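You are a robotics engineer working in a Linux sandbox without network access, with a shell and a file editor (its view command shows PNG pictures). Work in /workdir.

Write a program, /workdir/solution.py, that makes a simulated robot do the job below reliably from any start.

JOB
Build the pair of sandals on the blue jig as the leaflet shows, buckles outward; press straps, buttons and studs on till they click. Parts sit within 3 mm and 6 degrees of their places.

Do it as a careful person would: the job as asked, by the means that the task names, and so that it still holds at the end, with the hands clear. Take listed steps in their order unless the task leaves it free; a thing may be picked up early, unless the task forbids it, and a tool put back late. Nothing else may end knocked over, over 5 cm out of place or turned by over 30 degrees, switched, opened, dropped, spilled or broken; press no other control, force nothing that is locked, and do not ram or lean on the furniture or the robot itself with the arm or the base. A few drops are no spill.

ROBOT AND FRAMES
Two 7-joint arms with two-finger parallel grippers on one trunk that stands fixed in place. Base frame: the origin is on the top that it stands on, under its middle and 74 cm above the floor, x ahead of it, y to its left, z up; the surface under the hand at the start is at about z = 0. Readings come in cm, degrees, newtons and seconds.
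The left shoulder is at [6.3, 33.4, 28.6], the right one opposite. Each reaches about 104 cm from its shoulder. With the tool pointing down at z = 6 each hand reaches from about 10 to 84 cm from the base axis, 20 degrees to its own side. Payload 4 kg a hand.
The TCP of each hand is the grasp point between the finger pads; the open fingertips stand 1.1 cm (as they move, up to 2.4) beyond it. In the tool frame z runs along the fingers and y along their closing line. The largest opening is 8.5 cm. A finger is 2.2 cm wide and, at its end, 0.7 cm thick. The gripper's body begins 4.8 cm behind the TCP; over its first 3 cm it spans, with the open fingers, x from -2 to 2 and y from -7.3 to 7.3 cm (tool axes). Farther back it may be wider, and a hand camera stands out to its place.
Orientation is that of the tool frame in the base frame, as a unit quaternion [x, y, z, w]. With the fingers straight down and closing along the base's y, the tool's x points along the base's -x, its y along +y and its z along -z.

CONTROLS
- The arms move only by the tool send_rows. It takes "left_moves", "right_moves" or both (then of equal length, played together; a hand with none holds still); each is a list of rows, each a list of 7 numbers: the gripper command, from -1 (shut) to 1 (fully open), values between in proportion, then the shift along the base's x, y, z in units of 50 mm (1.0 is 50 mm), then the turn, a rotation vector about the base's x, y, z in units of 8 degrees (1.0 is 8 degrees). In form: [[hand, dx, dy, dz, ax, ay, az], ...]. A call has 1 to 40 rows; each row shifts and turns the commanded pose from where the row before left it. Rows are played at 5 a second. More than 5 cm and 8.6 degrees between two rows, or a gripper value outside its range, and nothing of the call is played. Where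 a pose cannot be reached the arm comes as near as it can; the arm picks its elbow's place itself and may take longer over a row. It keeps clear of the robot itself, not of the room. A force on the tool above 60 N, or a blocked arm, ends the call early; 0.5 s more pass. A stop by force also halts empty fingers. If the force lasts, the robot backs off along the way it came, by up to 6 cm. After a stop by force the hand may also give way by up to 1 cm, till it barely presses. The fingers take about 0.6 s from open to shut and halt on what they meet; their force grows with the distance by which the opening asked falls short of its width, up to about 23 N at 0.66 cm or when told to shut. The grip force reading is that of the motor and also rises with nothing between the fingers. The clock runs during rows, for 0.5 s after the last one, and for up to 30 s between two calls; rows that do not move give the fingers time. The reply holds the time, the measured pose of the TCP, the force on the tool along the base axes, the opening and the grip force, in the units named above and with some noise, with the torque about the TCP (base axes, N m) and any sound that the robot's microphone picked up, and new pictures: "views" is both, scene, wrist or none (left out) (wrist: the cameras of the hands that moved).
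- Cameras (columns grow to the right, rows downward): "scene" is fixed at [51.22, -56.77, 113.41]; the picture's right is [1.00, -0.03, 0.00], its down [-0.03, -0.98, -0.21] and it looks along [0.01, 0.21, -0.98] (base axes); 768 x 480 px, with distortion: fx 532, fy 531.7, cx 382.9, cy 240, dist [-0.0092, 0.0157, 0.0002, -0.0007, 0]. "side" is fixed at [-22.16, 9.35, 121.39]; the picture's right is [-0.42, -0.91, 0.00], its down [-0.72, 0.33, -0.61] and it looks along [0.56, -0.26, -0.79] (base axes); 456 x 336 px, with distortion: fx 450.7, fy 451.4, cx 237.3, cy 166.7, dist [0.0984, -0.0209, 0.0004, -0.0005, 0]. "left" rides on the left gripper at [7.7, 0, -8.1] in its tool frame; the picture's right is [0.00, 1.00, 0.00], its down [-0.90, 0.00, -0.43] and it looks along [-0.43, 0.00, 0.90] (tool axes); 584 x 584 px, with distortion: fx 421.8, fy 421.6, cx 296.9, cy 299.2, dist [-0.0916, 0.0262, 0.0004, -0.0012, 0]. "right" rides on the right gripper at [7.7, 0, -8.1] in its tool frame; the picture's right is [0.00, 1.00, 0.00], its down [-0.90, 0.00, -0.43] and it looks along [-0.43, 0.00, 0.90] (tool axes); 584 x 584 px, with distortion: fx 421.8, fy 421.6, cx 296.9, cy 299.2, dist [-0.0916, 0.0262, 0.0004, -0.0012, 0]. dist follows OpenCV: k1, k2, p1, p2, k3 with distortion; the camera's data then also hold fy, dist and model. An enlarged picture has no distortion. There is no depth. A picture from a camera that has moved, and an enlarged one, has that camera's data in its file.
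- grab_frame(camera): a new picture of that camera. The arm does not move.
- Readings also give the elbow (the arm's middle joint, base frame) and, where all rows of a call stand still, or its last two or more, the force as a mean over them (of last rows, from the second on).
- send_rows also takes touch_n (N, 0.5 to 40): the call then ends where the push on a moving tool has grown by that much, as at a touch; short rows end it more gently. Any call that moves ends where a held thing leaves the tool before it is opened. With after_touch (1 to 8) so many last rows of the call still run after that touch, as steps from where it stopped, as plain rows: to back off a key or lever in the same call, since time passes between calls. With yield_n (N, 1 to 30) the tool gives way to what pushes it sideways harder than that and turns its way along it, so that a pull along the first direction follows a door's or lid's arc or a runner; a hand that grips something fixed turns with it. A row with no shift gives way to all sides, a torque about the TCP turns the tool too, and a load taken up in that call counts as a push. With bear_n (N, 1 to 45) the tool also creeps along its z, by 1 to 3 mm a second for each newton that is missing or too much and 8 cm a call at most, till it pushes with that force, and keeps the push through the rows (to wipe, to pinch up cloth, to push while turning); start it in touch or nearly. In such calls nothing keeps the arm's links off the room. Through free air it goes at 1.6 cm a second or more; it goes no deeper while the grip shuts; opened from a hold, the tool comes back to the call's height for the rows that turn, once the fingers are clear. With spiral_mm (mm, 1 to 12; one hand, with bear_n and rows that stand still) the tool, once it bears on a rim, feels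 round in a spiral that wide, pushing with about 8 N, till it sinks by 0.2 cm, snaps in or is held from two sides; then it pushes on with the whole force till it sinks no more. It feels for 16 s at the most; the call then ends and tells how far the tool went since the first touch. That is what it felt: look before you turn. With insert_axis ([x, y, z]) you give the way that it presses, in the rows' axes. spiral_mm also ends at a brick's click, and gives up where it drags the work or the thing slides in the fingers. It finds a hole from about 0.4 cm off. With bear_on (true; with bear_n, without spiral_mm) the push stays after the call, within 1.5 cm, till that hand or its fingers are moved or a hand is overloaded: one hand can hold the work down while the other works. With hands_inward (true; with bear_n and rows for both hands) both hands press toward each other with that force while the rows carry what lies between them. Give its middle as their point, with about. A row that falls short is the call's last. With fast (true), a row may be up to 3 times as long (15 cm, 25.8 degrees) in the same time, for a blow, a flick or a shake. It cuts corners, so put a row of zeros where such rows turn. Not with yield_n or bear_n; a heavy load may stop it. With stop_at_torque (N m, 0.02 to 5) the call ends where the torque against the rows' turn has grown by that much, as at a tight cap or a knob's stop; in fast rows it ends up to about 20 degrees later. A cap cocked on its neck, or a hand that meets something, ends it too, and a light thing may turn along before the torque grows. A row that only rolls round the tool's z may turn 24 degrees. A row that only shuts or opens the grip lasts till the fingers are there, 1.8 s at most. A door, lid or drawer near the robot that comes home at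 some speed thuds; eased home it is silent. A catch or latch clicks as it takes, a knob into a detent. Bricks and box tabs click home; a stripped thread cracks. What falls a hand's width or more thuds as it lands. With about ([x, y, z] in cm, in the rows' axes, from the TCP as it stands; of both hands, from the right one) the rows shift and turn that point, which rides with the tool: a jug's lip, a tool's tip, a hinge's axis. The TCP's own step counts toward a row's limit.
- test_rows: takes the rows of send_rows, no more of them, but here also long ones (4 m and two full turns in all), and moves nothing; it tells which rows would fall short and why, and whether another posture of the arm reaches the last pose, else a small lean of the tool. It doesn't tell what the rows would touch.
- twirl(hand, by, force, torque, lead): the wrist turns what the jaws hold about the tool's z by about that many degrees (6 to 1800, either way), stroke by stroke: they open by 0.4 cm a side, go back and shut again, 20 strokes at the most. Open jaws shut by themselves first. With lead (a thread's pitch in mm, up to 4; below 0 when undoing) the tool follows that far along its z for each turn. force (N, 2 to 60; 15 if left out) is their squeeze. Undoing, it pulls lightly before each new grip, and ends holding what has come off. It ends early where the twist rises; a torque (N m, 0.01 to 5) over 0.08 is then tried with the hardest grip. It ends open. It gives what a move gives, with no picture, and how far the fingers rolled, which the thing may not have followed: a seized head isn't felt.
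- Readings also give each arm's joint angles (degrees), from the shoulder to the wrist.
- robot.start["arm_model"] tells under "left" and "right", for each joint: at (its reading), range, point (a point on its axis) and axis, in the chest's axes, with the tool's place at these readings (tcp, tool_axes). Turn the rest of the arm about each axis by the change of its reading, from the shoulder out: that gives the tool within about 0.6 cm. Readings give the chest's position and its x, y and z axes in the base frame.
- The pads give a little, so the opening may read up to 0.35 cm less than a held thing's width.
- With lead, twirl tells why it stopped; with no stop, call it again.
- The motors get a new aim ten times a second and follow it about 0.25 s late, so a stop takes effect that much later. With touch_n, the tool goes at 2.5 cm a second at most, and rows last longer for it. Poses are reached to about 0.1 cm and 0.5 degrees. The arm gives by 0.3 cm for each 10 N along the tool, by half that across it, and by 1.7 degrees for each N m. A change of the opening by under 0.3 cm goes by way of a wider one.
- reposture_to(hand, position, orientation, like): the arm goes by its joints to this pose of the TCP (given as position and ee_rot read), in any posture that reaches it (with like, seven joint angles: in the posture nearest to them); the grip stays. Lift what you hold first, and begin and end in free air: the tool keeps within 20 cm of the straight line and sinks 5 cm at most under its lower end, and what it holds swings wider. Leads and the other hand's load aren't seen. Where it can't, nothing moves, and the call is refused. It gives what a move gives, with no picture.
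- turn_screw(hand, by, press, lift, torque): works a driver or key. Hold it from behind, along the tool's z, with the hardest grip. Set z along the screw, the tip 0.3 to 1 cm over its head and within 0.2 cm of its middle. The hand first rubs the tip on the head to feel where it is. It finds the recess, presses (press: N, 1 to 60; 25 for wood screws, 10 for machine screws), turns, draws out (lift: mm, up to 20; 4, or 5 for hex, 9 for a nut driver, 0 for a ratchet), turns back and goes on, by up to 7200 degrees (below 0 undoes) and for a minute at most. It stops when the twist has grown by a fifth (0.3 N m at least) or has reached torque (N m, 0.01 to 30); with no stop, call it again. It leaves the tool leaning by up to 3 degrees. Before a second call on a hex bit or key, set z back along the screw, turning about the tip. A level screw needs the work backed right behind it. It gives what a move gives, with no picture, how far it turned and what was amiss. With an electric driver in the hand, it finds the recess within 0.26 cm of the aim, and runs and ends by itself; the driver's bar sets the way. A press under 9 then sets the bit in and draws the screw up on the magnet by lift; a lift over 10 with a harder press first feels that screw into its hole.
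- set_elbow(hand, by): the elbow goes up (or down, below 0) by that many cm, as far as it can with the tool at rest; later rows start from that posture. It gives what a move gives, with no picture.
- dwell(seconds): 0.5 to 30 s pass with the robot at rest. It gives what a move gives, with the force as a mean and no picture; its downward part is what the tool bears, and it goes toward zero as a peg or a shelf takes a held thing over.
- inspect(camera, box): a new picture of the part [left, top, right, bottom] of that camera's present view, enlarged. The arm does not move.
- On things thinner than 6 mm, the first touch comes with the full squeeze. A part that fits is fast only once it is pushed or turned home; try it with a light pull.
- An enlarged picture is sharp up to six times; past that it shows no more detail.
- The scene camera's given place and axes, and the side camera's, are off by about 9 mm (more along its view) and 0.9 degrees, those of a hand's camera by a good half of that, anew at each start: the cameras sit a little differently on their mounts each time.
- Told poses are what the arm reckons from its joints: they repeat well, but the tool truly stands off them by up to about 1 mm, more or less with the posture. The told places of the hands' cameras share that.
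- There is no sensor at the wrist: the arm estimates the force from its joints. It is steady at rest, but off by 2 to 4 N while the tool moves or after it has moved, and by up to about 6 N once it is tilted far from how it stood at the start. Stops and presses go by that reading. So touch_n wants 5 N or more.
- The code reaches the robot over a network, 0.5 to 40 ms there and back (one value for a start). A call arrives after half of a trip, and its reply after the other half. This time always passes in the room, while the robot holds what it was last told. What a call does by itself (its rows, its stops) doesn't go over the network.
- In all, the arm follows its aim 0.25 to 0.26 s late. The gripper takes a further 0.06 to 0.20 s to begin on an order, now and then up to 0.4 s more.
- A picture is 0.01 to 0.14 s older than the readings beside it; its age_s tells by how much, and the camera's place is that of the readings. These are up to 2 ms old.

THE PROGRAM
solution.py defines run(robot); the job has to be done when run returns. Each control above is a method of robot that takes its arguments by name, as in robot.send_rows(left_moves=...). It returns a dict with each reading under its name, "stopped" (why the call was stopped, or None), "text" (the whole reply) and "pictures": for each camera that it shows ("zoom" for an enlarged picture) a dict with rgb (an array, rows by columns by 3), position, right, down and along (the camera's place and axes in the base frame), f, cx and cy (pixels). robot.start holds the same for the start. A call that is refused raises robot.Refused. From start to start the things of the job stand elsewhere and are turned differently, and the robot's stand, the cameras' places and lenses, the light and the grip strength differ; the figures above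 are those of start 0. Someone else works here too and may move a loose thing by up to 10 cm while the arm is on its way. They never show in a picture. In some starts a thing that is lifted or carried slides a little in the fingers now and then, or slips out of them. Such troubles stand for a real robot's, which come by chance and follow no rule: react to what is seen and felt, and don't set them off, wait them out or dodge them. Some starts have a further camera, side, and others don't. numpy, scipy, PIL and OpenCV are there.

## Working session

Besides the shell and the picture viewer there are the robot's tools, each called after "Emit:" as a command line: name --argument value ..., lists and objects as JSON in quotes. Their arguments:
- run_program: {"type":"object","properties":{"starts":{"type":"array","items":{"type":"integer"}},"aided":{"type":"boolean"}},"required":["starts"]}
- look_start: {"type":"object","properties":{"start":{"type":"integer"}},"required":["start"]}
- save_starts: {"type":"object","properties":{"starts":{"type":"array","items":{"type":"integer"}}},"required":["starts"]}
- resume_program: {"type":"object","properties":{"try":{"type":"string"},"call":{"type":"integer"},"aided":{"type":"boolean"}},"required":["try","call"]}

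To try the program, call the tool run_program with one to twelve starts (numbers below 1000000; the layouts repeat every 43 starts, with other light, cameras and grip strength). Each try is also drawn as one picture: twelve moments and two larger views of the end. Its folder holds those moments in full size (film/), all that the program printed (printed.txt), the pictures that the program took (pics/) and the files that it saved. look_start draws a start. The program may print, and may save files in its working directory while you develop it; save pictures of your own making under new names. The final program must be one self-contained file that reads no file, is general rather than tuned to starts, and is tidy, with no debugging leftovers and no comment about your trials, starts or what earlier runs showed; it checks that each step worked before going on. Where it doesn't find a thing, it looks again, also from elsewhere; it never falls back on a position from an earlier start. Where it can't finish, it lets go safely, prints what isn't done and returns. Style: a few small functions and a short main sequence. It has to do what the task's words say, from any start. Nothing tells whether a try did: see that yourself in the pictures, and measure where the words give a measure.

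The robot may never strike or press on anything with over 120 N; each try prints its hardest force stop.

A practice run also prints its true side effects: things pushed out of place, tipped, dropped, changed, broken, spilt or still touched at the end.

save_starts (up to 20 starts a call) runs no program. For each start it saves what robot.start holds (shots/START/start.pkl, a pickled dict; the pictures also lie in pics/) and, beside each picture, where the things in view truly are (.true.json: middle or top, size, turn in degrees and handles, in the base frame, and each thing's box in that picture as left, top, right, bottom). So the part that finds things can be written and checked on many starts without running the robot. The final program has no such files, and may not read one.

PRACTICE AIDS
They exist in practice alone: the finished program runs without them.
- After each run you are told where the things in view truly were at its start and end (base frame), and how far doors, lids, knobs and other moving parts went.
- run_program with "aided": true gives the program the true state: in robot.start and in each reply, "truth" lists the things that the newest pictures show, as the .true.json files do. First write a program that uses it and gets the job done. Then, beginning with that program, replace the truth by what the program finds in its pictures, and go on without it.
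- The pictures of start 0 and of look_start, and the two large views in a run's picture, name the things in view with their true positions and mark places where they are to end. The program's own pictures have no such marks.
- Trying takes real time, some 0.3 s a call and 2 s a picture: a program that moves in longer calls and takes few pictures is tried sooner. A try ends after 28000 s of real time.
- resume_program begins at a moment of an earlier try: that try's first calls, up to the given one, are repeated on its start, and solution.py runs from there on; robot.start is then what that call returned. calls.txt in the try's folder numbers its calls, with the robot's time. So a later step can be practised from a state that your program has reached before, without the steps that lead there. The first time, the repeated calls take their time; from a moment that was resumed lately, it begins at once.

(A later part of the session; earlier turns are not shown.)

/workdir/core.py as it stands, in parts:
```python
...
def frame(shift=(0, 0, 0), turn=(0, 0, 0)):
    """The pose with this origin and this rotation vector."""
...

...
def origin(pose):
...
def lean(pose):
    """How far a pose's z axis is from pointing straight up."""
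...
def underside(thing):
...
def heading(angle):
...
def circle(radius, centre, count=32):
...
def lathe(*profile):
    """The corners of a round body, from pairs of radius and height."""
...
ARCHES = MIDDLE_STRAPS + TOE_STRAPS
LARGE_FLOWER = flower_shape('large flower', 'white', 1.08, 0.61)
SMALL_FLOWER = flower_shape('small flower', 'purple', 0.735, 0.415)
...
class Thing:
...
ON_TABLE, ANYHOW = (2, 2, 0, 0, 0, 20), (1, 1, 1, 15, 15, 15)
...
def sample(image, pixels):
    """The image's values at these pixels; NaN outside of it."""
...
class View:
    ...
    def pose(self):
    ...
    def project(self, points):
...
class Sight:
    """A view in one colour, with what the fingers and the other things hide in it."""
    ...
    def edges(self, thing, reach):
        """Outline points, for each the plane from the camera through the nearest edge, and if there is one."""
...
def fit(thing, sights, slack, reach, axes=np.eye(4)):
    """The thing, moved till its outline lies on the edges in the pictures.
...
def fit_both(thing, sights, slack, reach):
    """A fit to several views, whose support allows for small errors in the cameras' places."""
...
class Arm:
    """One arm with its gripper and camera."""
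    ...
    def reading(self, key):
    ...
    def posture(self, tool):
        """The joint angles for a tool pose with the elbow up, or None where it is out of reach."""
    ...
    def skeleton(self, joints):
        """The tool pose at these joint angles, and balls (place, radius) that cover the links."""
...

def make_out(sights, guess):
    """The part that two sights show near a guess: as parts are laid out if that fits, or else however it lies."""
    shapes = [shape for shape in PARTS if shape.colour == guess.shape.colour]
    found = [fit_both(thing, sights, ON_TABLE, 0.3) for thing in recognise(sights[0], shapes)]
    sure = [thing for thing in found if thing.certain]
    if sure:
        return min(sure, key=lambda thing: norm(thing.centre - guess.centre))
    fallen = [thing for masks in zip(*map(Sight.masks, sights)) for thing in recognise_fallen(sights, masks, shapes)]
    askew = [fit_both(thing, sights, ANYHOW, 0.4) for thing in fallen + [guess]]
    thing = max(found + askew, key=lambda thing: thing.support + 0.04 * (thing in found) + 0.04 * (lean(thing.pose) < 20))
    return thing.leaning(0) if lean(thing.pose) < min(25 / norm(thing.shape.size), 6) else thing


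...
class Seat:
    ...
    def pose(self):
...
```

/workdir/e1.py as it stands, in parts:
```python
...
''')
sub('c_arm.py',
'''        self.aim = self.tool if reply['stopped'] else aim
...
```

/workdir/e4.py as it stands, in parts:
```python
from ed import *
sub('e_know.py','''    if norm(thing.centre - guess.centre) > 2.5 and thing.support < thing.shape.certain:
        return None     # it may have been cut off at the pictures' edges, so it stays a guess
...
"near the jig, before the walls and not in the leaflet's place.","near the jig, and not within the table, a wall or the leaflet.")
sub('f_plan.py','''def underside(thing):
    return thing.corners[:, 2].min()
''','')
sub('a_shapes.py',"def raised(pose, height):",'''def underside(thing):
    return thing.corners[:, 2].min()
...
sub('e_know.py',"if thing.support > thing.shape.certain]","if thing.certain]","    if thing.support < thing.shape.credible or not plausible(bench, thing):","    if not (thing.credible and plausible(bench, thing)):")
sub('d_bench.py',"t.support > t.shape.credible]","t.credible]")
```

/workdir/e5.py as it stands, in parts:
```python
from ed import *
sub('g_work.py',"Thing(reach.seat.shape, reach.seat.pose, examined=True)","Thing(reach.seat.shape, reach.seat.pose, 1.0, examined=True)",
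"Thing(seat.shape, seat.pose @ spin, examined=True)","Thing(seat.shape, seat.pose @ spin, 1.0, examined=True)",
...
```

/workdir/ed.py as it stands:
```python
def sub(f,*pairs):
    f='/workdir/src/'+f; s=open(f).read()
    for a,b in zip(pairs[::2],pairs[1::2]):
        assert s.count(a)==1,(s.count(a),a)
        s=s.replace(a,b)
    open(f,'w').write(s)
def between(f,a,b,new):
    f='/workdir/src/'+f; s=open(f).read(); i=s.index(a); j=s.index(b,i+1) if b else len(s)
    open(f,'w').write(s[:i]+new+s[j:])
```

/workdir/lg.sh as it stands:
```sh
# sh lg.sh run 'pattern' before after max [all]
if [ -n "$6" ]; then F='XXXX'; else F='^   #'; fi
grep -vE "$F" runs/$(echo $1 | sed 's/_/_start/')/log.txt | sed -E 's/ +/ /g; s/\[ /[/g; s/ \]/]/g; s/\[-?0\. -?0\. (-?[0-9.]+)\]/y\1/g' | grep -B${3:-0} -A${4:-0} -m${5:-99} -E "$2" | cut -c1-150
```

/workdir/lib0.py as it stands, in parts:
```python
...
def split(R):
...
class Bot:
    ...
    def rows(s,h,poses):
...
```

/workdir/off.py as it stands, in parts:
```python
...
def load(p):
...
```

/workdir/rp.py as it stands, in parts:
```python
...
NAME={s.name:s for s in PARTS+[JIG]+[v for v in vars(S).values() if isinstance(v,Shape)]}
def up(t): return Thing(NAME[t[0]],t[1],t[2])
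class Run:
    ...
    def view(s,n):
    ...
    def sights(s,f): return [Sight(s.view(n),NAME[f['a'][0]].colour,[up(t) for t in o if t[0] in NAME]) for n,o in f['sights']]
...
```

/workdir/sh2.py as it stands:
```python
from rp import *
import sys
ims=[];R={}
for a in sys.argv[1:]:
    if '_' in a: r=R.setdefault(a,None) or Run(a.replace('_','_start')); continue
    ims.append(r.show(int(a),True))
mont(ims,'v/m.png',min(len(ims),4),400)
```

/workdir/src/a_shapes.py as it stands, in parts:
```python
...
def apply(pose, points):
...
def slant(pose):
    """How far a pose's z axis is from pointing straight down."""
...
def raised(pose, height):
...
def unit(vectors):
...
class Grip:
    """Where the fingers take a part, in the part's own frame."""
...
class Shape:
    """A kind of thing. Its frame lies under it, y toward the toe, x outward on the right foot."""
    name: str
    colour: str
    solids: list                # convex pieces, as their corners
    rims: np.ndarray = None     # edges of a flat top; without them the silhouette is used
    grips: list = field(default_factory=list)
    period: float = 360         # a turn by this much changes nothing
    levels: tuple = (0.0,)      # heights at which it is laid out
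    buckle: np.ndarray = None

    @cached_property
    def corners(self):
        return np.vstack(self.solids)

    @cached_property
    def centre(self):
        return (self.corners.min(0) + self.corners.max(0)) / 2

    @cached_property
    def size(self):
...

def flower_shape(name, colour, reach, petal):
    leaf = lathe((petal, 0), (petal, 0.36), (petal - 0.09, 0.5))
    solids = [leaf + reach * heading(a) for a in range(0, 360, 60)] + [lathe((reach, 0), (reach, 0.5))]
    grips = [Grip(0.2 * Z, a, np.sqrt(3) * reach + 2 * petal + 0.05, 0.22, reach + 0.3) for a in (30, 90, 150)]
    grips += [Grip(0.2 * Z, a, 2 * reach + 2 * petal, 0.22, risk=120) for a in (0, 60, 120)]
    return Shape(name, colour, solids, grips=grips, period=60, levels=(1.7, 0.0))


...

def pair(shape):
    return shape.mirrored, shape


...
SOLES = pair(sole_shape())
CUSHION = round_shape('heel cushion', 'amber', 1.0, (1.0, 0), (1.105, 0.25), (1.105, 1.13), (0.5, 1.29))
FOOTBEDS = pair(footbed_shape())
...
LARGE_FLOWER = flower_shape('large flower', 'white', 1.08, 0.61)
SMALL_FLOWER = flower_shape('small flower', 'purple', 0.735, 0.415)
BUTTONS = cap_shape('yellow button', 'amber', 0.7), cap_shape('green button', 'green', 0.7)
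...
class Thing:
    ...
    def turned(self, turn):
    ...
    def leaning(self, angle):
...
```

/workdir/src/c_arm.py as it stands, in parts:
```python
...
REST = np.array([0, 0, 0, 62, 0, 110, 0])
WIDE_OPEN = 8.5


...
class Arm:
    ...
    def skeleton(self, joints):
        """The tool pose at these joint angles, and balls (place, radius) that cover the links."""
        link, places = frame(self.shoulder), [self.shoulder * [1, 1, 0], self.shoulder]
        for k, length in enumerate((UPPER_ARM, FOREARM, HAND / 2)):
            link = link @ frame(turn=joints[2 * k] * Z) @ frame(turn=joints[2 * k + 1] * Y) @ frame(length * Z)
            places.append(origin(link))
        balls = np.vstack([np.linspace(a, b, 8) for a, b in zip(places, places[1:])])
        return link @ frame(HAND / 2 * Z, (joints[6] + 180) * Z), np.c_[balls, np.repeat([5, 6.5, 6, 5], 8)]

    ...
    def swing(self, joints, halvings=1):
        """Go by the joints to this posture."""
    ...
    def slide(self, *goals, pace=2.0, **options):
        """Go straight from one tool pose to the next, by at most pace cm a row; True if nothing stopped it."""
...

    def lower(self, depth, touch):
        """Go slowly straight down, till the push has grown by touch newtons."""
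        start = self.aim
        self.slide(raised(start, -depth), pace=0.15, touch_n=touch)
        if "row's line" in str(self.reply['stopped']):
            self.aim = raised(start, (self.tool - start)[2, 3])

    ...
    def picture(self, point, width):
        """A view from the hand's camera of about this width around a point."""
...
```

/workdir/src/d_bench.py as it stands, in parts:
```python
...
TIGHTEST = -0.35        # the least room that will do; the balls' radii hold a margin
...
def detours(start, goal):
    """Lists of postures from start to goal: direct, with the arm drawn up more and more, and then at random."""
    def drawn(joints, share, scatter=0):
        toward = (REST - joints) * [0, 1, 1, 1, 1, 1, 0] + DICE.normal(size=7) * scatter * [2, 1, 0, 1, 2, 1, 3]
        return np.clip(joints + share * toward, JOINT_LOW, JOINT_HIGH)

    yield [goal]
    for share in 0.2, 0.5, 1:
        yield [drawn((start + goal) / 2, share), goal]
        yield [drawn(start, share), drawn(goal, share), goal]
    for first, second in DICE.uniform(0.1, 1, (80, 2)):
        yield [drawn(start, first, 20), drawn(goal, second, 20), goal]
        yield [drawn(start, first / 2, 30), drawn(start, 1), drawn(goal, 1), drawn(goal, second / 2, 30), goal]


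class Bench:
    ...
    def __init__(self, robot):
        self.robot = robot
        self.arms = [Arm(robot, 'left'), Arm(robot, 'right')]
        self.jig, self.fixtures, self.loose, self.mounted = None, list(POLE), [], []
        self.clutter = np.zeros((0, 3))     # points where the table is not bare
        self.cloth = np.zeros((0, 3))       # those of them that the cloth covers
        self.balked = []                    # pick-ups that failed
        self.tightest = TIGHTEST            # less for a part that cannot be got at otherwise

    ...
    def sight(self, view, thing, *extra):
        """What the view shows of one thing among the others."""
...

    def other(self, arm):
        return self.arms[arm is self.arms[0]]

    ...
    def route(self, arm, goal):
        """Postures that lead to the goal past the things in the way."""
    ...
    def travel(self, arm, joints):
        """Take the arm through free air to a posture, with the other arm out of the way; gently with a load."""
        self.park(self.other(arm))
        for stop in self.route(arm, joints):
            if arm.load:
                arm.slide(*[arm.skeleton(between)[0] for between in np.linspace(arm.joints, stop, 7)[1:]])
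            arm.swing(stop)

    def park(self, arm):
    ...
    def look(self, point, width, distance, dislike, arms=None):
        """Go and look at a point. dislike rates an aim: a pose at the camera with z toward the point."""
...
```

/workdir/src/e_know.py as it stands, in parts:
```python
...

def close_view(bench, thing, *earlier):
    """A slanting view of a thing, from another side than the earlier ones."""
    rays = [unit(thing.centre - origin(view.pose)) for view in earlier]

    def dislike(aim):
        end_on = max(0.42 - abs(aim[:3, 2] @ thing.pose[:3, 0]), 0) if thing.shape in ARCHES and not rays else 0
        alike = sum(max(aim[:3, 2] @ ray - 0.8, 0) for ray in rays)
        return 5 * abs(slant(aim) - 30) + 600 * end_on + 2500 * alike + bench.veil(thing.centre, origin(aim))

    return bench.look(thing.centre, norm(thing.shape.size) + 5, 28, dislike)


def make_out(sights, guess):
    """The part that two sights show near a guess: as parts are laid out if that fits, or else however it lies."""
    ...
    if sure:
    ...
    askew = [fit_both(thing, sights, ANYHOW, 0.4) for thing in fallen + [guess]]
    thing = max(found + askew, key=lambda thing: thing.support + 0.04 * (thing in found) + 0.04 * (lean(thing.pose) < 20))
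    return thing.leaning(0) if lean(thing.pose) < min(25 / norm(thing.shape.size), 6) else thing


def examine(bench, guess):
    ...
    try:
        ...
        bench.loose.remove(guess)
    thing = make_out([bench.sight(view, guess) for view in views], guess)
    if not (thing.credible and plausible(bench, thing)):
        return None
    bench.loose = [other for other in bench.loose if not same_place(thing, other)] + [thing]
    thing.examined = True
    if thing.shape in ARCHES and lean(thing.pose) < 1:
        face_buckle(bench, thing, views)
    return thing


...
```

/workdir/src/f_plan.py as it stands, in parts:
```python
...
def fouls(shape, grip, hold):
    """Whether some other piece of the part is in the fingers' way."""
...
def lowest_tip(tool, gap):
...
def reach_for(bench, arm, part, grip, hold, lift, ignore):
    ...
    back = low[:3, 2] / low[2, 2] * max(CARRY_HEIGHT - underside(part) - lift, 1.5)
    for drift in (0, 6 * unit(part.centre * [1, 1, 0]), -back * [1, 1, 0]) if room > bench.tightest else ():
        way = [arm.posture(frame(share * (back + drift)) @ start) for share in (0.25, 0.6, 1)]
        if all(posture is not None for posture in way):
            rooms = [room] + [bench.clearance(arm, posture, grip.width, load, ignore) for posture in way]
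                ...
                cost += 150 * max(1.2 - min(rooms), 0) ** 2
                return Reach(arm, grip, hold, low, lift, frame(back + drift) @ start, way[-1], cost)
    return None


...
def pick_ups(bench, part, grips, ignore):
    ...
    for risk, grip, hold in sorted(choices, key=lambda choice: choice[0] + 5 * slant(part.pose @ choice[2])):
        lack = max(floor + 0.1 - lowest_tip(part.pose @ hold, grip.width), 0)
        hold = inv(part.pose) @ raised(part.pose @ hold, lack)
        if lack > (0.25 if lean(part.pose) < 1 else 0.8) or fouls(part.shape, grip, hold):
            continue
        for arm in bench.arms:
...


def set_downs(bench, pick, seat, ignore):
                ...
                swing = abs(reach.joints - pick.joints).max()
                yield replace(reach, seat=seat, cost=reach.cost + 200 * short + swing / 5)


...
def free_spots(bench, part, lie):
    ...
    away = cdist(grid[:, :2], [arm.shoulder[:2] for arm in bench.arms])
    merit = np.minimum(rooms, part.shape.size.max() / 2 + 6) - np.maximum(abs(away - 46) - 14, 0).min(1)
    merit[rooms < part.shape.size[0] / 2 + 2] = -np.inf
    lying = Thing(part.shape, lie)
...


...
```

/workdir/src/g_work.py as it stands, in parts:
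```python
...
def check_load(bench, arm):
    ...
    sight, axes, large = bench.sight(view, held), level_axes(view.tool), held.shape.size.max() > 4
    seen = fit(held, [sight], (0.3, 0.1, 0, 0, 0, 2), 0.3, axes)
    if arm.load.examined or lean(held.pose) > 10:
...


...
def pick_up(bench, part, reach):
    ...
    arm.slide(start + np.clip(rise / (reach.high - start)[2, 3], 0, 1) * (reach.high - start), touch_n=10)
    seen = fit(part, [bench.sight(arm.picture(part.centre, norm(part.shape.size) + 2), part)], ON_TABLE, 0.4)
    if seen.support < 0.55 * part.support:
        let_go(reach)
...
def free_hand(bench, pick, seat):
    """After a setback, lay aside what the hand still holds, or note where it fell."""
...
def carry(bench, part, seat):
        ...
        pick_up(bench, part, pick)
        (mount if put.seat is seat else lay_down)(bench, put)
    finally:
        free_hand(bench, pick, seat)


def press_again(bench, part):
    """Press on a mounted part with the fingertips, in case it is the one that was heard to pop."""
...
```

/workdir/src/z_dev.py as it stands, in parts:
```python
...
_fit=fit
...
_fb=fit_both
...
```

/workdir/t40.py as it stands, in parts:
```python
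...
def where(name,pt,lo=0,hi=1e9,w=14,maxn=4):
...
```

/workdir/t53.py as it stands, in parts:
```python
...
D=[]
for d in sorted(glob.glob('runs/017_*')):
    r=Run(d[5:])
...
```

```bash
cd /workdir && python3 sh2.py 017_1 424 459 230 017_14 99 104 138 143 017_26 $(sh lg.sh 017_26 'missed the small' 3 0 1 | grep -oE 'fit #[0-9]+' | tr -d 'fit# '); sh lg.sh 017_26 'met something' 4 0 1 all;  sh lg.sh 017_28 'finds no way' 5 0 1 all; sh lg.sh 017_26 'missed the small' 9 0 1 all
```

```text
 #238 t570 send r p[50.27 3.45 2.15] F[-0. -1. 1.] gap 2.23 hardest press of base, trunk or arm so far: 74 N TOUCH
 #239 t572 send r p[50.22 3.44 2.14] Fy-0. gap 3.25 hardest press of base, trunk or arm so far: 74 N
 #240 t574 send r p[48.81 -8.73 12.] F[-1. 0. 1.] gap 3.25 hardest press of base, trunk or arm so far: 74 N
 #241 t576 send r p[48.81 -8.74 11.99] F[-1. -0. 1.] gap 8.47 hardest press of base, trunk or arm so far: 74 N
Setback: the right arm met something
 #610 t1473 send r p[-4.56 23.11 3.41] F[0. 1. 3.] gap 2.00 
 #611 t1476 send r p[-4.56 23.12 2.35] F[2. -0. 2.] gap 2.00 TOUCH
 #612 t1477 send r p[-4.57 23.12 2.35] Fy1. gap 2.91 
 #613 t1479 send r p[3.09 15.46 12.2] F[0. 2. 0.] gap 2.91 
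 #614 t1481 send r p[3.09 15.48 12.21] F[0. 2. 1.] gap 8.53 
Setback: the right arm finds no way
TOP #271 small flower 180 180
PLAN small flower [37.73 36.99 0.55] [-180. 0. 142.2] 0.96 left tilt 20 cost 1737 644 RELAY [51.15 5.25 1.2] [180. 79. -135.] cpu 3.1
 #272 t656 repo l p[40.43 34.93 13.29] F[-0. 1. 1.] gap 8.53 [6 30 0 106 12 62 25] hardest press of base, trunk or arm so far: 74 N
 #273 t660 send l p[37.91 36.86 4.6] F[-2. 1. 2.] gap 2.99 hardest press of base, trunk or arm so far: 74 N
 fit #274 pick_up small flower [-0.14 0.06 -0.] y0.3 1.00
 #275 t662 send l p[38.13 36.78 3.08] F[-1. -1. 4.] gap 2.99 hardest press of base, trunk or arm so far: 74 N TOUCH
 #276 t664 send l p[38.13 36.78 3.07] Fy2. gap 3.92 hardest press of base, trunk or arm so far: 74 N
 #277 t666 send l p[40.44 34.87 13.3] F[-2. 1. 2.] gap 3.92 hardest press of base, trunk or arm so far: 74 N
 #278 t667 send l p[40.45 34.88 13.29] F[-1. 0. 2.] gap 8.53 hardest press of base, trunk or arm so far: 74 N
Setback: the fingers missed the small flower
```

View /workdir/v/m.png

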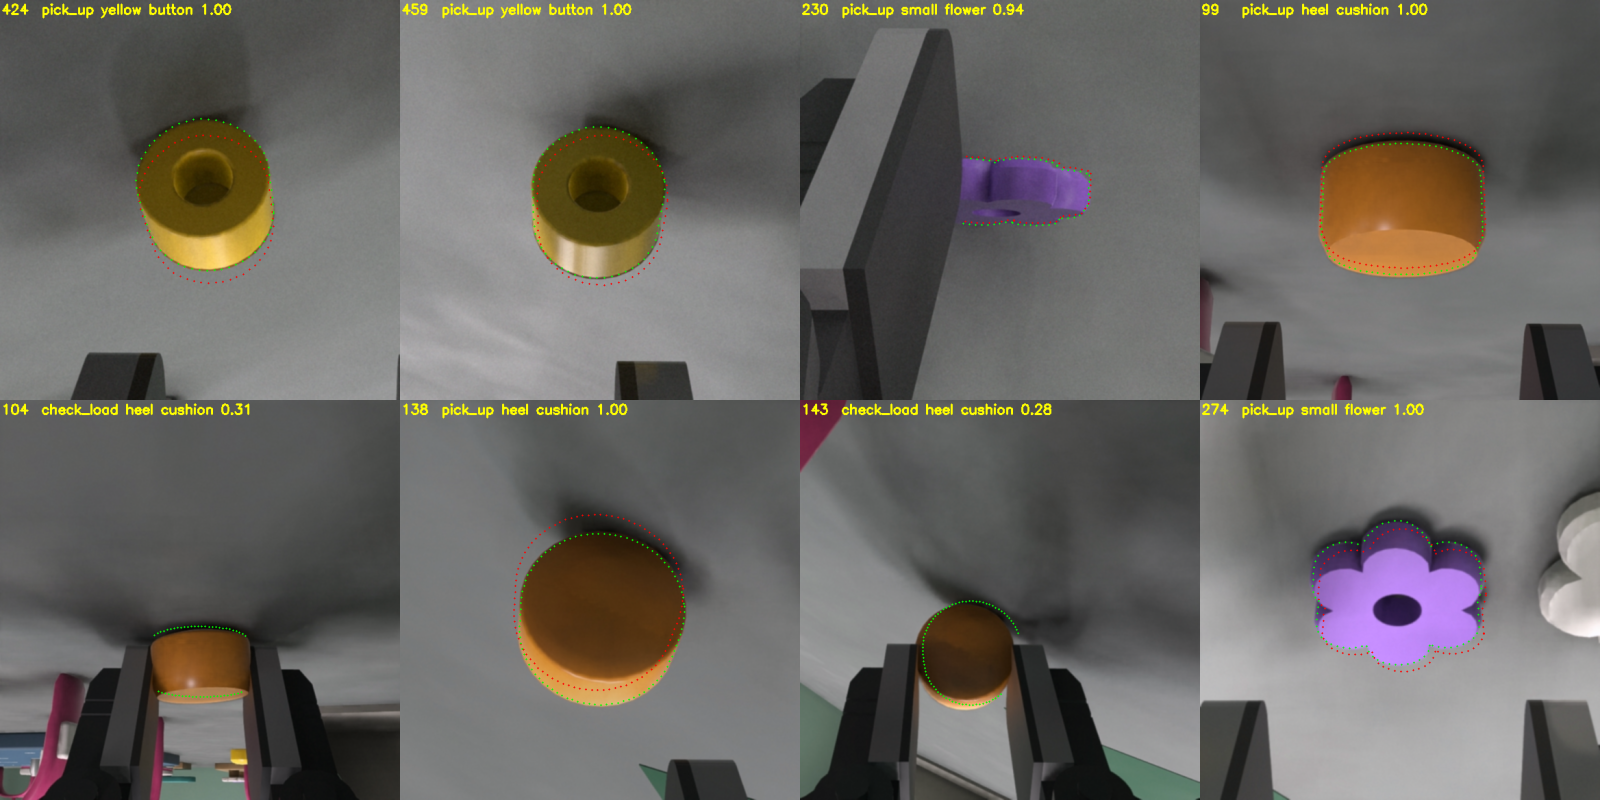

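```bash
cd /workdir && grep -B9 -m1 'hardest press' runs/017_start26/log.txt | sed -E 's/ +/ /g' | cut -c1-260; grep -l 'hardest press' runs/01[2-7]*/log.txt; grep -c REFUSED runs/01[5-7]*/log.txt | grep -v ':0' | tr '\n' ' '; grep -B3 -m2 REFUSED runs/017_start28/log.txt | sed -E 's/ +/ /g' | cut -c1-260
```

```text
 fit #55 pick_up heel cushion [-0.03 -0.15 0. ] [-0. -0. -2.] 0.86
 #56 t132 send r p[ 55.07 -40.45 2.67] F[-2. -0. 0.] gap 3.16 
 #57 t133 send r p[ 55.07 -40.43 2.57] F[-2. -1. 1.] gap 3.16 TOUCH
 #58 t134 send r p[ 55.07 -40.43 2.57] F[-2. -1. 1.] gap 3.16 
 #59 t135 send r p[ 55.1 -40.42 2.62] F[-0. 0. 1.] gap 2.23 
 load #60 [0.17 0.08 0. ] [ 0. -0. -0.1] 0.75
 #61 t137 send r p[ 54.7 -33.23 13.2 ] F[-1. -0. -1.] gap 2.20 
 #62 t140 send r p[ 43.53 -21.76 14.93] F[ 0. -0. 0.] gap 2.20 
 #63 t142 repo r p[ 43.53 -21.81 14.9 ] F[-0. 0. 1.] gap 2.20 [ 8 37 1 90 -12 75 99] 
 #64 t146 send r p[ 50.1 -10.88 12.65] F[-2. 1. 1.] gap 2.20 the right upper arm leant on something, up to 48 N hardest press of base, trunk or arm so far: 42 N stopped in row 13 (right hand): the arm was blocked (upper arm on something outside); the commanded
runs/017_start14/log.txt
runs/017_start26/log.txt
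runs/015_start6/log.txt:3 runs/016_start14/log.txt:3 runs/016_start16/log.txt:2 runs/016_start20/log.txt:2 runs/016_start28/log.txt:2 runs/016_start6/log.txt:4 runs/017_start12/log.txt:1 runs/017_start28/log.txt:5  #491 t1176 send r p[59.47 -4.18 18.46] F[1. 0. 0.] gap 1.40 
 #492 t1177 repo r p[59.58 -4.15 18.57] F[-1. 0. -1.] gap 1.40 [ 40 31 0 103 60 25 -70] 
 #493 t1185 send r p[ 7.73 25.09 9.93] F[2. 0. 2.] gap 1.40 right hand out of reach, approached as far as the arm can: row 35 (row 35: the arm would meet the robot's body; short by 0.4 cm and 1.0 degrees)
 REFUSED reposture_to it found no way there; nothing moved [ 77. 45. -0. 120. 67. -52. -16.]
--
 load #598 [-0.09 -0.04 -0. ] [-0. 0. 0.1] 0.98
 #599 t1443 send r p[ 48.77 -17.57 13.32] F[1. 1. 0.] gap 2.00 
 #600 t1450 send r p[ 3.09 15.31 12.22] F[1. 1. 0.] gap 2.00 
 REFUSED reposture_to it found no way there; nothing moved [ 66. 37. -0. 126. -97. 47. 159.]
```

```bash
cd /workdir && grep -B3 -A1 -m2 'leant' runs/017_start14/log.txt | sed -E 's/ +/ /g; s/hardest press.*N stop/ stop/' | cut -c1-230; grep -B1 'leant' runs/017_start26/log.txt | sed -E 's/ +/ /g; s/hardest press[^N]*N//' | cut -c1-200; python3 - <<'EOF'
import pickle,numpy as np
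for s in (26,14):
  st,L=pickle.load(open('/workdir/runs/017_start%d/log.pkl'%s,'rb'))
  print({c:np.round(p['position'],1) for c,p in st['pictures'].items()},[l for l in st['text'].split('\n') if 'head' in l])
  for i,(n,k,r) in enumerate(L):
    if isinstance(r,dict) and 'leant' in r['text']:
        h='right' if 'the right' in r['text'] else 'left'
        print(s,i+1,h,r[h+'_joint angles'],r[h+'_elbow'])
EOF
python3 - <<'EOF'
import cv2,glob,numpy as np,pickle
ims=[]
for s in (26,14):
    st=pickle.load(open('/workdir/runs/017_start%d/log.pkl'%s,'rb'))[0]
    ims.append(st['pictures']['scene']['rgb'][...,::-1]); print(sorted(glob.glob('/workdir/runs/017_start%d/film/*'%s))[-4:])
cv2.imwrite('/workdir/v/m.png',np.hstack(ims))
EOF
```

```text
 load #485 [0.15 0.02 0. ] [ 0. 0. -0.1] 0.85
 #486 t1171 send r p[19.51 -1.25 13.12] F[ 1. 1. -2.] gap 2.01 
 #487 t1172 repo l p[37.34 26.31 54.72] F[-1. -1. 2.] gap 8.51 [ 20 0 8 62 0 110 122] 
 #488 t1178 send r p[42.91 5.35 12.94] F[-2. 3. 1.] gap 2.01 the right upper arm leant on something, up to 54 N  stopped in row 26 (right hand): the arm was blocked (upper arm on something outside); the commanded 
 #489 t1182 repo r p[46.84 2.73 12.05] F[-2. 2. -0.] gap 2.01 [ 12 47 -1 112 -89 56 156] the right upper arm leant on something, up to 20 N hardest press of base, trunk or arm so far: 49 N
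 load #490 [-0.05 0.04 0. ] [-0. 0. -0.6] 0.96
 #63 t142 repo r p[ 43.53 -21.81 14.9 ] F[-0. 0. 1.] gap 2.20 [ 8 37 1 90 -12 75 99] 
 #64 t146 send r p[ 50.1 -10.88 12.65] F[-2. 1. 1.] gap 2.20 the right upper arm leant on something, up to 48 N  stopped in row 13 (right hand): the arm was blocked (upper arm on something outside); t
--
 #113 t260 send r p[51.2 -5.85 13.22] F[ 0. -1. -0.] gap 2.23 
 #114 t264 send r p[44.79 -7.27 10.06] F[-0. 1. 1.] gap 2.23 the right upper arm leant on something, up to 37 N  stopped in row 20 (right hand): the arm was blocked (upper arm on something outside); t
 #115 t267 repo r p[ 51.37 -11.62 12.1 ] F[-0. 0. 2.] gap 2.23 [ -6 49 1 105 -71 66 152] the right upper arm leant on something, up to 11 N 
--
 #231 t547 send r p[47.1 26.48 12.93] F[-0. -0. -0.] gap 2.23 
 #232 t553 send r p[49.81 -4.67 8.98] F[-3. -2. 2.] gap 2.23 the right upper arm leant on something, up to 45 N  stopped in row 25 (right hand): the arm was blocked (upper arm on something outside); t
 #233 t554 repo r p[49.79 -4.7 8.95] F[-2. -4. -1.] gap 2.23 [-18 52 -41 127 32 -23 52] the right upper arm leant on something, up to 49 N  stopped (right hand): the arm was blocked (upper arm on some
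 #234 t558 send r p[50.43 -4.75 9.09] F[-2. 10. 11.] gap 2.23 the right upper arm leant on something, up to 79 N  stopped in row 3 (right hand): the arm was blocked (upper arm on something outside); t
 #235 t561 repo r p[48.85 -8.69 12.08] F[-0. -1. -1.] gap 2.23 [ 0 43 -2 135 59 -56 -1] the right upper arm leant on something, up to 40 N 
{'scene': array([-11.3,  -7.7, 112. ]), 'right': array([ 43.6, -17.8,  32.4]), 'left': array([35.6, 15.8, 33.8]), 'side': array([ 65.4, 106.3,  96.2])} []
26 64 right [-15.6, 49.3, -16.5, 102.8, -56.1, 56.3, 140.7] [36.5, -42.09, 56.19]
26 114 right [-16.2, 59.0, -38.4, 91.0, -17.6, 58.0, 100.0] [40.19, -43.7, 50.6]
26 115 right [-5.7, 48.8, 1.4, 105.2, -70.6, 65.9, 151.7] [37.4, -36.69, 56.3]
26 232 right [-17.5, 52.6, -40.9, 126.8, 32.5, -23.3, 51.9] [37.4, -43.7, 54.49]
26 233 right [-17.5, 52.5, -40.8, 126.8, 32.5, -23.3, 51.8] [37.4, -43.59, 54.49]
26 234 right [-17.4, 53.5, -39.8, 127.4, 32.5, -27.0, 51.3] [37.8, -43.68, 54.01]
26 235 right [0.5, 42.7, -2.4, 134.9, 58.9, -56.1, -1.3] [34.48, -33.3, 59.52]
{'scene': array([  2.8,  -1.7, 107.5]), 'right': array([37.3, -9.5, 32.6]), 'left': array([38.9, 28.1, 33.1]), 'side': array([-42. ,  81.2, 146.2])} []
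14 488 right [-16.2, 60.8, -53.2, 109.4, -39.3, 21.0, 112.9] [40.79, -43.91, 49.6]
14 489 right [12.0, 46.8, -0.9, 112.5, -89.3, 56.0, 155.5] [36.1, -27.2, 57.39]
['/workdir/runs/017_start26/film/08_1084s.png', '/workdir/runs/017_start26/film/09_1268s.png', '/workdir/runs/017_start26/film/10_1573s.png', '/workdir/runs/017_start26/film/11_1749s.png']
['/workdir/runs/017_start14/film/08_849s.png', '/workdir/runs/017_start14/film/09_1049s.png', '/workdir/runs/017_start14/film/10_1229s.png', '/workdir/runs/017_start14/film/11_1381s.png']
```

View /workdir/runs/017_start26/film.png

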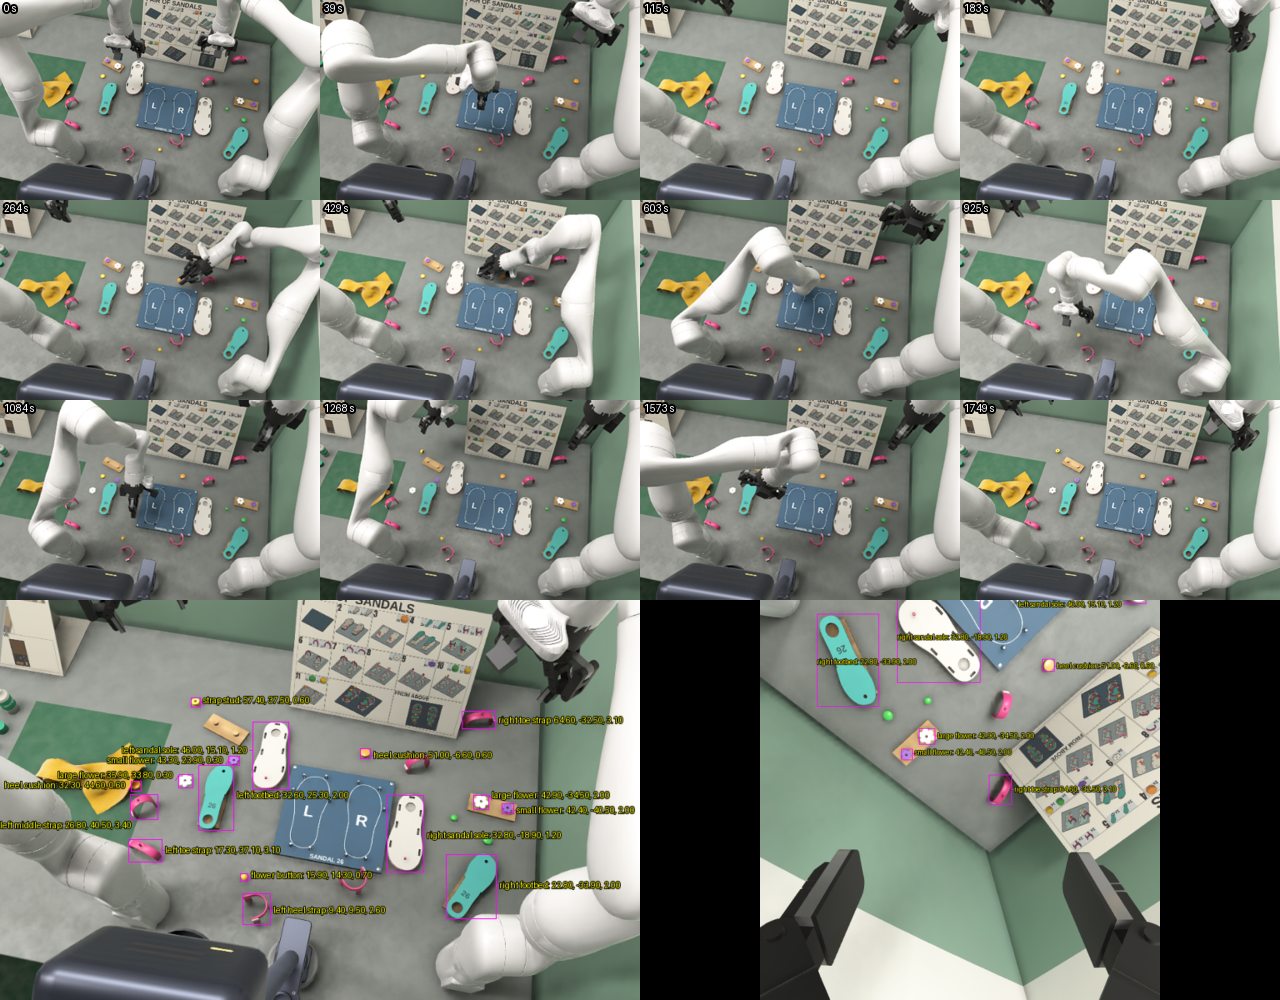

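```bash
cd /workdir && cat > t60.py <<'EOF'
from rp import *
import sys
A=[];B=[];RP=[]
for d in sorted(glob.glob('runs/%s_*'%sys.argv[1])):
    st,L=pickle.load(open(d+'/log.pkl','rb'))
    class R: Refused=KeyError; start=st
    arms={h:Arm(R,h) for h in('left','right')}; t=0
    for i,(n,k,r) in enumerate(L):
        if not isinstance(r,dict) or n=='inspect': continue
        h=k.get('hand') or ('left' if 'left_moves' in k else 'right'); a=arms[h]; q0=a.joints; p0=origin(a.tool); a.reply=r
        q=a.posture(a.tool)
        if n=='reposture_to': RP.append((abs(a.joints-q0).max(),norm(origin(a.tool)-p0),r['time']-t))
        t=r['time']
        if n!='send_rows' or q is None: continue
        e=norm(a.skeleton(q)[1][15,:3]-a.reading('elbow'))
        (A if i+1<len(L) and L[i+1][0]=='reposture_to' and L[i+1][1]['hand']==h and a.gap<8 else B).append((e,abs(q-q0)[:6].max(),abs(q-q0)[6],abs(q-q0)[4],abs(q-q0)[0]))
A,B,RP=map(np.array,(A,B,RP))
print('travel',len(A),np.percentile(A[:,0],[50,75,90,97,100]),'other',len(B),np.percentile(B[:,0],[50,90,99,99.9,100]))
for c in (3,4,2):
  print([(lo,np.percentile(A[m,0],[50,95]).round(1).tolist()) for lo,hi in((0,15),(15,30),(30,60),(60,400)) if (m:=(A[:,c]>=lo)&(A[:,c]<hi)).any()])
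print([(lo,np.percentile(RP[m,2],10).round(1),np.median(RP[m,1]).round()) for lo,hi in((0,3),(3,10),(10,20),(20,40),(40,80),(80,160)) if (m:=(RP[:,0]>=lo)&(RP[:,0]<hi)).any()])
EOF
python3 t60.py '01[5-7]'
```

```text
travel 589 [ 3.31  7.07 12.29 17.82 33.85] other 7139 [ 0.7   1.94  4.44  8.59 28.7 ]
[(0, [1.9, 11.8]), (15, [4.8, 15.7]), (30, [4.9, 17.6]), (60, [10.1, 26.1])]
[(0, [2.0, 12.4]), (15, [3.1, 16.1]), (30, [4.1, 21.8]), (60, [6.5, 13.0])]
[(0, [1.2, 5.3]), (15, [1.8, 6.4]), (30, [3.3, 9.9]), (60, [8.9, 22.0])]
[(0, np.float64(0.8), np.float64(0.0)), (3, np.float64(0.9), np.float64(0.0)), (10, np.float64(1.3), np.float64(10.0)), (20, np.float64(2.0), np.float64(13.0)), (40, np.float64(3.0), np.float64(15.0)), (80, np.float64(5.2), np.float64(13.0))]
```

```bash
cd /workdir && cat > t61.py <<'EOF'
from rp import *
def mk(sh,R,k,z1,z2):
    reach,petal=R*k,R*(1-k); prof=((.94,0),(1,z1),(1,z2),(.9,.5))
    solids=[np.vstack([circle(s*petal,s*reach*heading(a)+z*Z) for s,z in prof]) for a in range(0,360,60)]+[lathe((reach,0),(reach,.5))]
    return replace(sh,solids=solids)
D={'large flower':[],'small flower':[]}
for d in sorted(glob.glob('runs/017_*')):
    r=Run(d[5:]); cnt={}
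    for i,f in enumerate(r.fits):
        if f['who']=='make_out' and len(f['sights'])==2 and f['b'][0] in D and f['b'][2]>.7:
            t=up(f['b']); nx=r.fits[i+1] if i+1<len(r.fits) else {}
            if nx.get('who')=='top' and nx['tilt'] is not None and (nx['tilt']>90)!=(lean(t.pose)>90): t.pose=t.pose@frame(.5*Z,180*X)
            key=(t.shape.name,round(lean(t.pose)/90)); cnt[key]=cnt.get(key,0)+1
            if cnt[key]<2:
                si=r.sights(f)
                for s in si: s.view.rgb=s.view.rgb[...,:1].astype(np.uint8)
                D[t.shape.name].append((t,si))
def score(nm,sh):
    o=[]
    for t,si in D[nm]:
        c=[S._fb(Thing(sh,p),si,ANYHOW,.2) for p in [t.pose]+[t.pose@frame(.5*Z,180*X)]*int(45<lean(t.pose)<135)]
        def res(u):
            m=[]
            for s in si:
                w=S._fit(u,[s],(.05,.05,0,0,0,0),.12); p,pl,f=s.edges(w,.1); m+=list(((p-origin(s.view.pose))*pl).sum(1)[f])
            return np.median(abs(m-np.median(m))),np.median(m),u.support,underside(u)-1.7*(underside(u)>1)
        o.append(min(map(res,c)))
    return np.round(np.mean(o,0)*1000,1)
for nm,R in (('large flower',1.7),('small flower',1.2)):
    print(nm,len(D[nm]),'old',score(nm,NAME[nm]))
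    for k,z1,z2 in ((.64,.12,.36),(.62,.12,.36),(.66,.12,.36),(.64,.08,.36),(.64,.16,.36),(.64,.12,.41),(.64,.12,.31)): print('  ',k,z1,z2,score(nm,mk(NAME[nm],R,k,z1,z2)))
EOF
python3 t61.py
```

```text
large flower 18 old [   9.1    6.   939.7 -117.1]
   0.64 0.12 0.36 [   6.7   -2.4  948.6 -115.4]
   0.62 0.12 0.36 [   7.3    3.7  941.2 -118.3]
   0.66 0.12 0.36 [  11.4   -6.3  923.9 -118.4]
   0.64 0.08 0.36 [   6.6    0.9  940.3 -111.6]
   0.64 0.16 0.36 [   7.8   -4.1  939.2 -115.3]
   0.64 0.12 0.41 [   7.1    3.9  934.8 -104.6]
   0.64 0.12 0.31 [   8.    -5.4  947.3 -112.3]
small flower 19 old [ 11.3 -14.  946.9 -53.3]
   0.64 0.12 0.36 [  7.    3.7 959.3 -58.1]
   0.62 0.12 0.36 [  7.1   9.3 953.6 -56.2]
   0.66 0.12 0.36 [  8.6  -1.8 947.5 -58.4]
   0.64 0.08 0.36 [  8.    6.9 937.2 -57.2]
   0.64 0.16 0.36 [  6.5   1.8 963.9 -59.4]
   0.64 0.12 0.41 [  7.3   9.6 930.6 -66.5]
   0.64 0.12 0.31 [  8.9  -0.7 968.6 -56.1]
```

```bash
cd /workdir && cat > e6.py <<'EOF'
from ed import *
between('a_shapes.py','def flower_shape','def pair','''def flower_shape(name, colour, radius):
    reach, petal, profile = 0.635 * radius, 0.365 * radius, ((0.94, 0), (1, 0.12), (1, 0.35), (0.9, 0.5))
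    solids = [np.vstack([circle(k * petal, k * reach * heading(a) + z * Z) for k, z in profile]) for a in range(0, 360, 60)]
    grips = [Grip(0.2 * Z, a, 1.83 * radius + 0.05, 0.22, reach + 0.3) for a in (30, 90, 150)]
    grips += [Grip(0.2 * Z, a, 2 * radius, 0.22, risk=120) for a in (0, 60, 120)]
    return Shape(name, colour, solids + [lathe((reach, 0), (reach, 0.5))], grips=grips, period=60, levels=(1.7, 0.0),
                 under_edge=(0.92 * radius, 0.965 * radius))


def round_shape(name, colour, grip_height, under_edge, profile):
    width = 2 * max(radius for radius, _ in profile)
    grips = [Grip(grip_height * Z, a, width, 0.25) for a in range(0, 180, 15)]
    return Shape(name, colour, [lathe(*profile)], grips=grips, period=30, under_edge=under_edge)


def cap_shape(name, colour, radius):
    profile = (radius, 0), (radius, 0.85), (0.83 * radius, 1.08), (0.3 * radius, 1.21)
    return round_shape(name, colour, 0.55, (0.42, 0.2), profile)


''')
sub('a_shapes.py',"    buckle: np.ndarray = None\n","    buckle: np.ndarray = None\n    under_edge: tuple = None    # radii just on and just off the flat underside of a round part\n",
"'amber', 1.0, (1.0, 0), (1.105, 0.25), (1.105, 1.13), (0.5, 1.29))","'amber', 1.0, (0.9, 1.02), ((1.0, 0), (1.105, 0.25), (1.105, 1.13), (0.5, 1.29)))")
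sub('c_arm.py',"np.c_[balls, np.repeat([5, 6.5, 6, 5], 8)]","np.c_[balls, LINK_RADII]",
"WIDE_OPEN = 8.5\n","LINK_RADII = np.concatenate([np.linspace(a, b, 8) for a, b in ((5, 5), (6.5, 8.5), (8, 6), (5, 5))])\nWIDE_OPEN = 8.5\n")
sub('d_bench.py','''        """Take the arm through free air to a posture, with the other arm out of the way; gently with a load."""
        self.park(self.other(arm))
        for stop in self.route(arm, joints):
            if arm.load:
                arm.slide(*[arm.skeleton(between)[0] for between in np.linspace(arm.joints, stop, 7)[1:]])
            arm.swing(stop)
''','''        """Take the arm through free air to a posture, with the other arm out of the way; gently with a load."""
        self.park(self.other(arm))
        for stop in self.route(arm, joints):
            (arm.glide if arm.load else arm.swing)(stop)
''',"for share in 0.2, 0.5, 1:","for share in 0.1, 0.25, 0.5, 1:",
"        self.tightest = TIGHTEST ","        self.upset = set()                  # shapes of which a part may have turned over\n        self.tightest = TIGHTEST ",
'''    def other(self, arm):''','''    def stray(self, points):
        """How far points lie beyond the jig's surroundings, toward the table's edges."""
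        return np.maximum(norm((points - self.jig.centre)[..., :2], axis=-1) - 28, 0)

    def other(self, arm):''')
sub('c_arm.py','''    def lower(self''','''    def glide(self, joints):
        """Go slowly to a posture, in short stages, as the elbow drifts sideways during rows."""
        way = np.linspace(self.joints, joints, 2 * int((abs(joints - self.joints) / STAGE).max()) + 3)
        for halfway, stop in zip(way[1::2], way[2::2]):
            self.slide(self.skeleton(halfway)[0], self.skeleton(stop)[0])
            self.swing(stop)

    def lower(self''',"LINK_RADII = np.c","STAGE = np.array([25, 40, 25, 60, 25, 40, 45])\nLINK_RADII = np.c")
sub('f_plan.py','''    for drift in (0, 6 * unit(part.centre * [1, 1, 0]), -back * [1, 1, 0]) if room > bench.tightest else ():
        way = [arm.posture(frame(share * (back + drift)) @ start) for share in (0.25, 0.6, 1)]
''','''    rises = sorted((back, back + 6 * unit(part.centre * [1, 1, 0]), back * Z),
                   key=lambda rise: bench.stray(part.centre + rise) > bench.stray(part.centre) + 2)
    for rise in rises if room > bench.tightest else ():
        way = [arm.posture(frame(share * rise) @ start) for share in (0.25, 0.6, 1)]
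''',"frame(back + drift) @ start, way","frame(rise) @ start, way",
'''        lack = max(floor + 0.1 - lowest_tip(part.pose @ hold, grip.width), 0)
        hold = inv(part.pose) @ raised(part.pose @ hold, lack)
        if lack > (0.25 if lean(part.pose) < 1 else 0.8) or fouls(part.shape, grip, hold):
''','''        low = part.pose @ hold
        lack = max(floor + 0.1 - lowest_tip(low, grip.width), 0)
        hold = inv(part.pose) @ raised(low, lack)
        glances_off = part.shape.under_edge and abs(low[2, 1]) > 0.2 and lack > 0
        if lack > (0.25 if lean(part.pose) < 1 else 0.8) or glances_off or fouls(part.shape, grip, hold):
''',
'''np.maximum(abs(away - 46) - 14, 0).min(1)
    merit[rooms < part.shape.size[0] / 2 + 2] = -np.inf''','''np.maximum(abs(away - 46) - 14, 0).min(1)
    merit = np.where((rooms > part.shape.size[0] / 2 + 2) & (away.min(1) > 16), merit - bench.stray(grid) / 2, -np.inf)''',
"cost=reach.cost + 200 * short + swing / 5)","cost=reach.cost + 200 * short + swing / 5 + 15 * bench.stray(part.centre))")
sub('e_know.py','''def close_view(''','''def shows_underside(bench, thing):
    """Whether a round part that lies flat shows the sharp edge that only its underside has."""
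    view = bench.look(thing.centre, thing.shape.size[0] + 2, 19, lambda aim: 600 * norm(np.cross(aim[:3, 2], thing.pose[:3, 2])))
    pose = fit(thing, [bench.sight(view, thing)], ON_TABLE, 0.3).pose
    face = thing.shape.size[2] * Z * (lean(pose) < 90)
    on, off = (sample(view.rgb, view.project(apply(pose, circle(radius, face, 6)))) for radius in thing.shape.under_edge)
    return np.median((off[:, 1] + 0.05) / (on[:, 1] + 0.05)) < 0.91


def close_view(''','''        return None
    bench.loose = [other''','''        return None
    if thing.shape in bench.upset and thing.shape.under_edge and abs(thing.pose[2, 2]) > 0.7:
        if shows_underside(bench, thing) != (lean(thing.pose) > 90):
            thing = levelled(fit_both(thing.turned(180 * thing.pose[:3, 0]), sights, ANYHOW, 0.4))
    bench.loose = [other''',"    thing = make_out([bench.sight(view, guess) for view in views], guess)\n","    sights = [bench.sight(view, guess) for view in views]\n    thing = make_out(sights, guess)\n",
'''    thing = max(found + askew, key=lambda thing: thing.support + 0.04 * (thing in found) + 0.04 * (lean(thing.pose) < 20))
    return thing.leaning(0) if lean(thing.pose) < min(25 / norm(thing.shape.size), 6) else thing
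''','''    return levelled(max(found + askew, key=lambda t: t.support + 0.04 * (t in found) + 0.04 * (lean(t.pose) < 20)))
''','def make_out(','''def levelled(thing):
    """The thing set quite upright if it leans no more than a fit may err."""
    return thing.leaning(0) if lean(thing.pose) < min(25 / norm(thing.shape.size), 6) else thing


def make_out(''')
sub('g_work.py','''    seen = fit(part, [bench.sight(arm.picture(part.centre, norm(part.shape.size) + 2), part)], ON_TABLE, 0.4)
''','''    view = arm.picture(part.centre, norm(part.shape.size) + 2)
    seen = fit(part, [bench.sight(view, part)], (0.3, 0.3, 0.15, 0, 0, 20) if slant(view.pose) > 45 else ON_TABLE, 0.4)
''','''    seen = fit(held, [sight], (0.3, 0.1, 0, 0, 0, 2), 0.3, axes)''','''    seen = fit(held, [sight], (0.3, 0.1, 0.15 * (slant(view.pose) > 45), 0, 0, 2), 0.3, axes)''',
'''        (mount if put.seat is seat else lay_down)(bench, put)
    finally:
        free_hand(bench, pick, seat)
''','''        (mount if put.seat is seat else lay_down)(bench, put)
    except Setback:
        bench.upset.add(part.shape)
        free_hand(bench, pick, seat)
        raise
''')
EOF
python3 e6.py && sh build.sh && cat > t55.py <<'EOF'
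from rp import *
D=pickle.load(open('top.pkl','rb')); R={}
def stat(view,thing):
    pose = S._fit(thing, [Sight(view, thing.shape.colour)], ON_TABLE, 0.3).pose
    face = thing.shape.size[2] * Z * (lean(pose) < 90)
    on, off = (sample(view.rgb, view.project(apply(pose, circle(radius, face, 6)))) for radius in thing.shape.under_edge)
    return np.median((off[:, 1] + 0.05) / (on[:, 1] + 0.05))
for s,n,t,tilt,v in D:
    t=up(t)
    if tilt is None or 20<tilt<160: continue
    for u in (t,t.turned(180*t.pose[:3,0])): R.setdefault((t.shape.name,tilt>90),[]).append(stat(v,u))
    v.channels={}
for k in sorted(R):
    a=np.sort(R[k]); print(k,len(a),a[-6:] if k[1] else a[:6])
EOF
python3 t55.py
```

```text
Traceback (most recent call last):
  File "<string>", line 1, in <module>
    import solution
  File "/workdir/solution.py", line 304, in <module>
    LARGE_FLOWER = flower_shape('large flower', 'white', 1.08, 0.61)
TypeError: flower_shape() takes 3 positional arguments but 4 were given
Traceback (most recent call last):
  File "/workdir/t55.py", line 1, in <module>
    from rp import *
  File "/workdir/rp.py", line 2, in <module>
    import solution as S
  File "/workdir/solution.py", line 304, in <module>
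    LARGE_FLOWER = flower_shape('large flower', 'white', 1.08, 0.61)
TypeError: flower_shape() takes 3 positional arguments but 4 were given
```

```bash
cd /workdir && python3 - <<'EOF'
from ed import *
sub('a_shapes.py',"'white', 1.08, 0.61)","'white', 1.7)","'purple', 0.735, 0.415)","'purple', 1.2)")
EOF
sh build.sh && cat > t55.py <<'EOF'
from rp import *
D=pickle.load(open('top.pkl','rb')); R={}
def stat(view,thing):
    pose = S._fit(thing, [Sight(view, thing.shape.colour)], ON_TABLE, 0.3).pose
    face = thing.shape.size[2] * Z * (lean(pose) < 90)
    on, off = (sample(view.rgb, view.project(apply(pose, circle(radius, face, 6)))) for radius in thing.shape.under_edge)
    return np.median((off[:, 1] + 0.05) / (on[:, 1] + 0.05))
for s,n,t,tilt,v in D:
    t=up(t)
    if tilt is None or 20<tilt<160: continue
    for u in (t,t.turned(180*t.pose[:3,0])): R.setdefault((t.shape.name,tilt>90),[]).append(stat(v,u))
    v.channels={}
for k in sorted(R):
    a=np.sort(R[k]); print(k,len(a),a[-6:] if k[1] else a[:6])
EOF
python3 t55.py
```

```text
('heel cushion', False) 36 [0.96 0.96 0.96 0.96 0.97 0.97]
('heel cushion', True) 18 [0.71 0.72 0.82 0.83 0.85 0.86]
('large flower', False) 36 [0.99 0.99 0.99 1.   1.   1.  ]
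('large flower', True) 22 [0.84 0.84 0.87 0.87 0.91 0.91]
('small flower', False) 48 [0.98 0.98 0.99 0.99 0.99 0.99]
('small flower', True) 24 [0.64 0.64 0.65 0.65 0.66 0.66]
('yellow button', False) 32 [0.99 0.99 1.   1.   1.02 1.02]
('yellow button', True) 30 [0.54 0.56 0.58 0.59 0.59 0.63]
('yellow stud', False) 36 [0.99 0.99 1.   1.   1.   1.  ]
('yellow stud', True) 50 [0.63 0.63 0.64 0.65 0.72 0.73]
```

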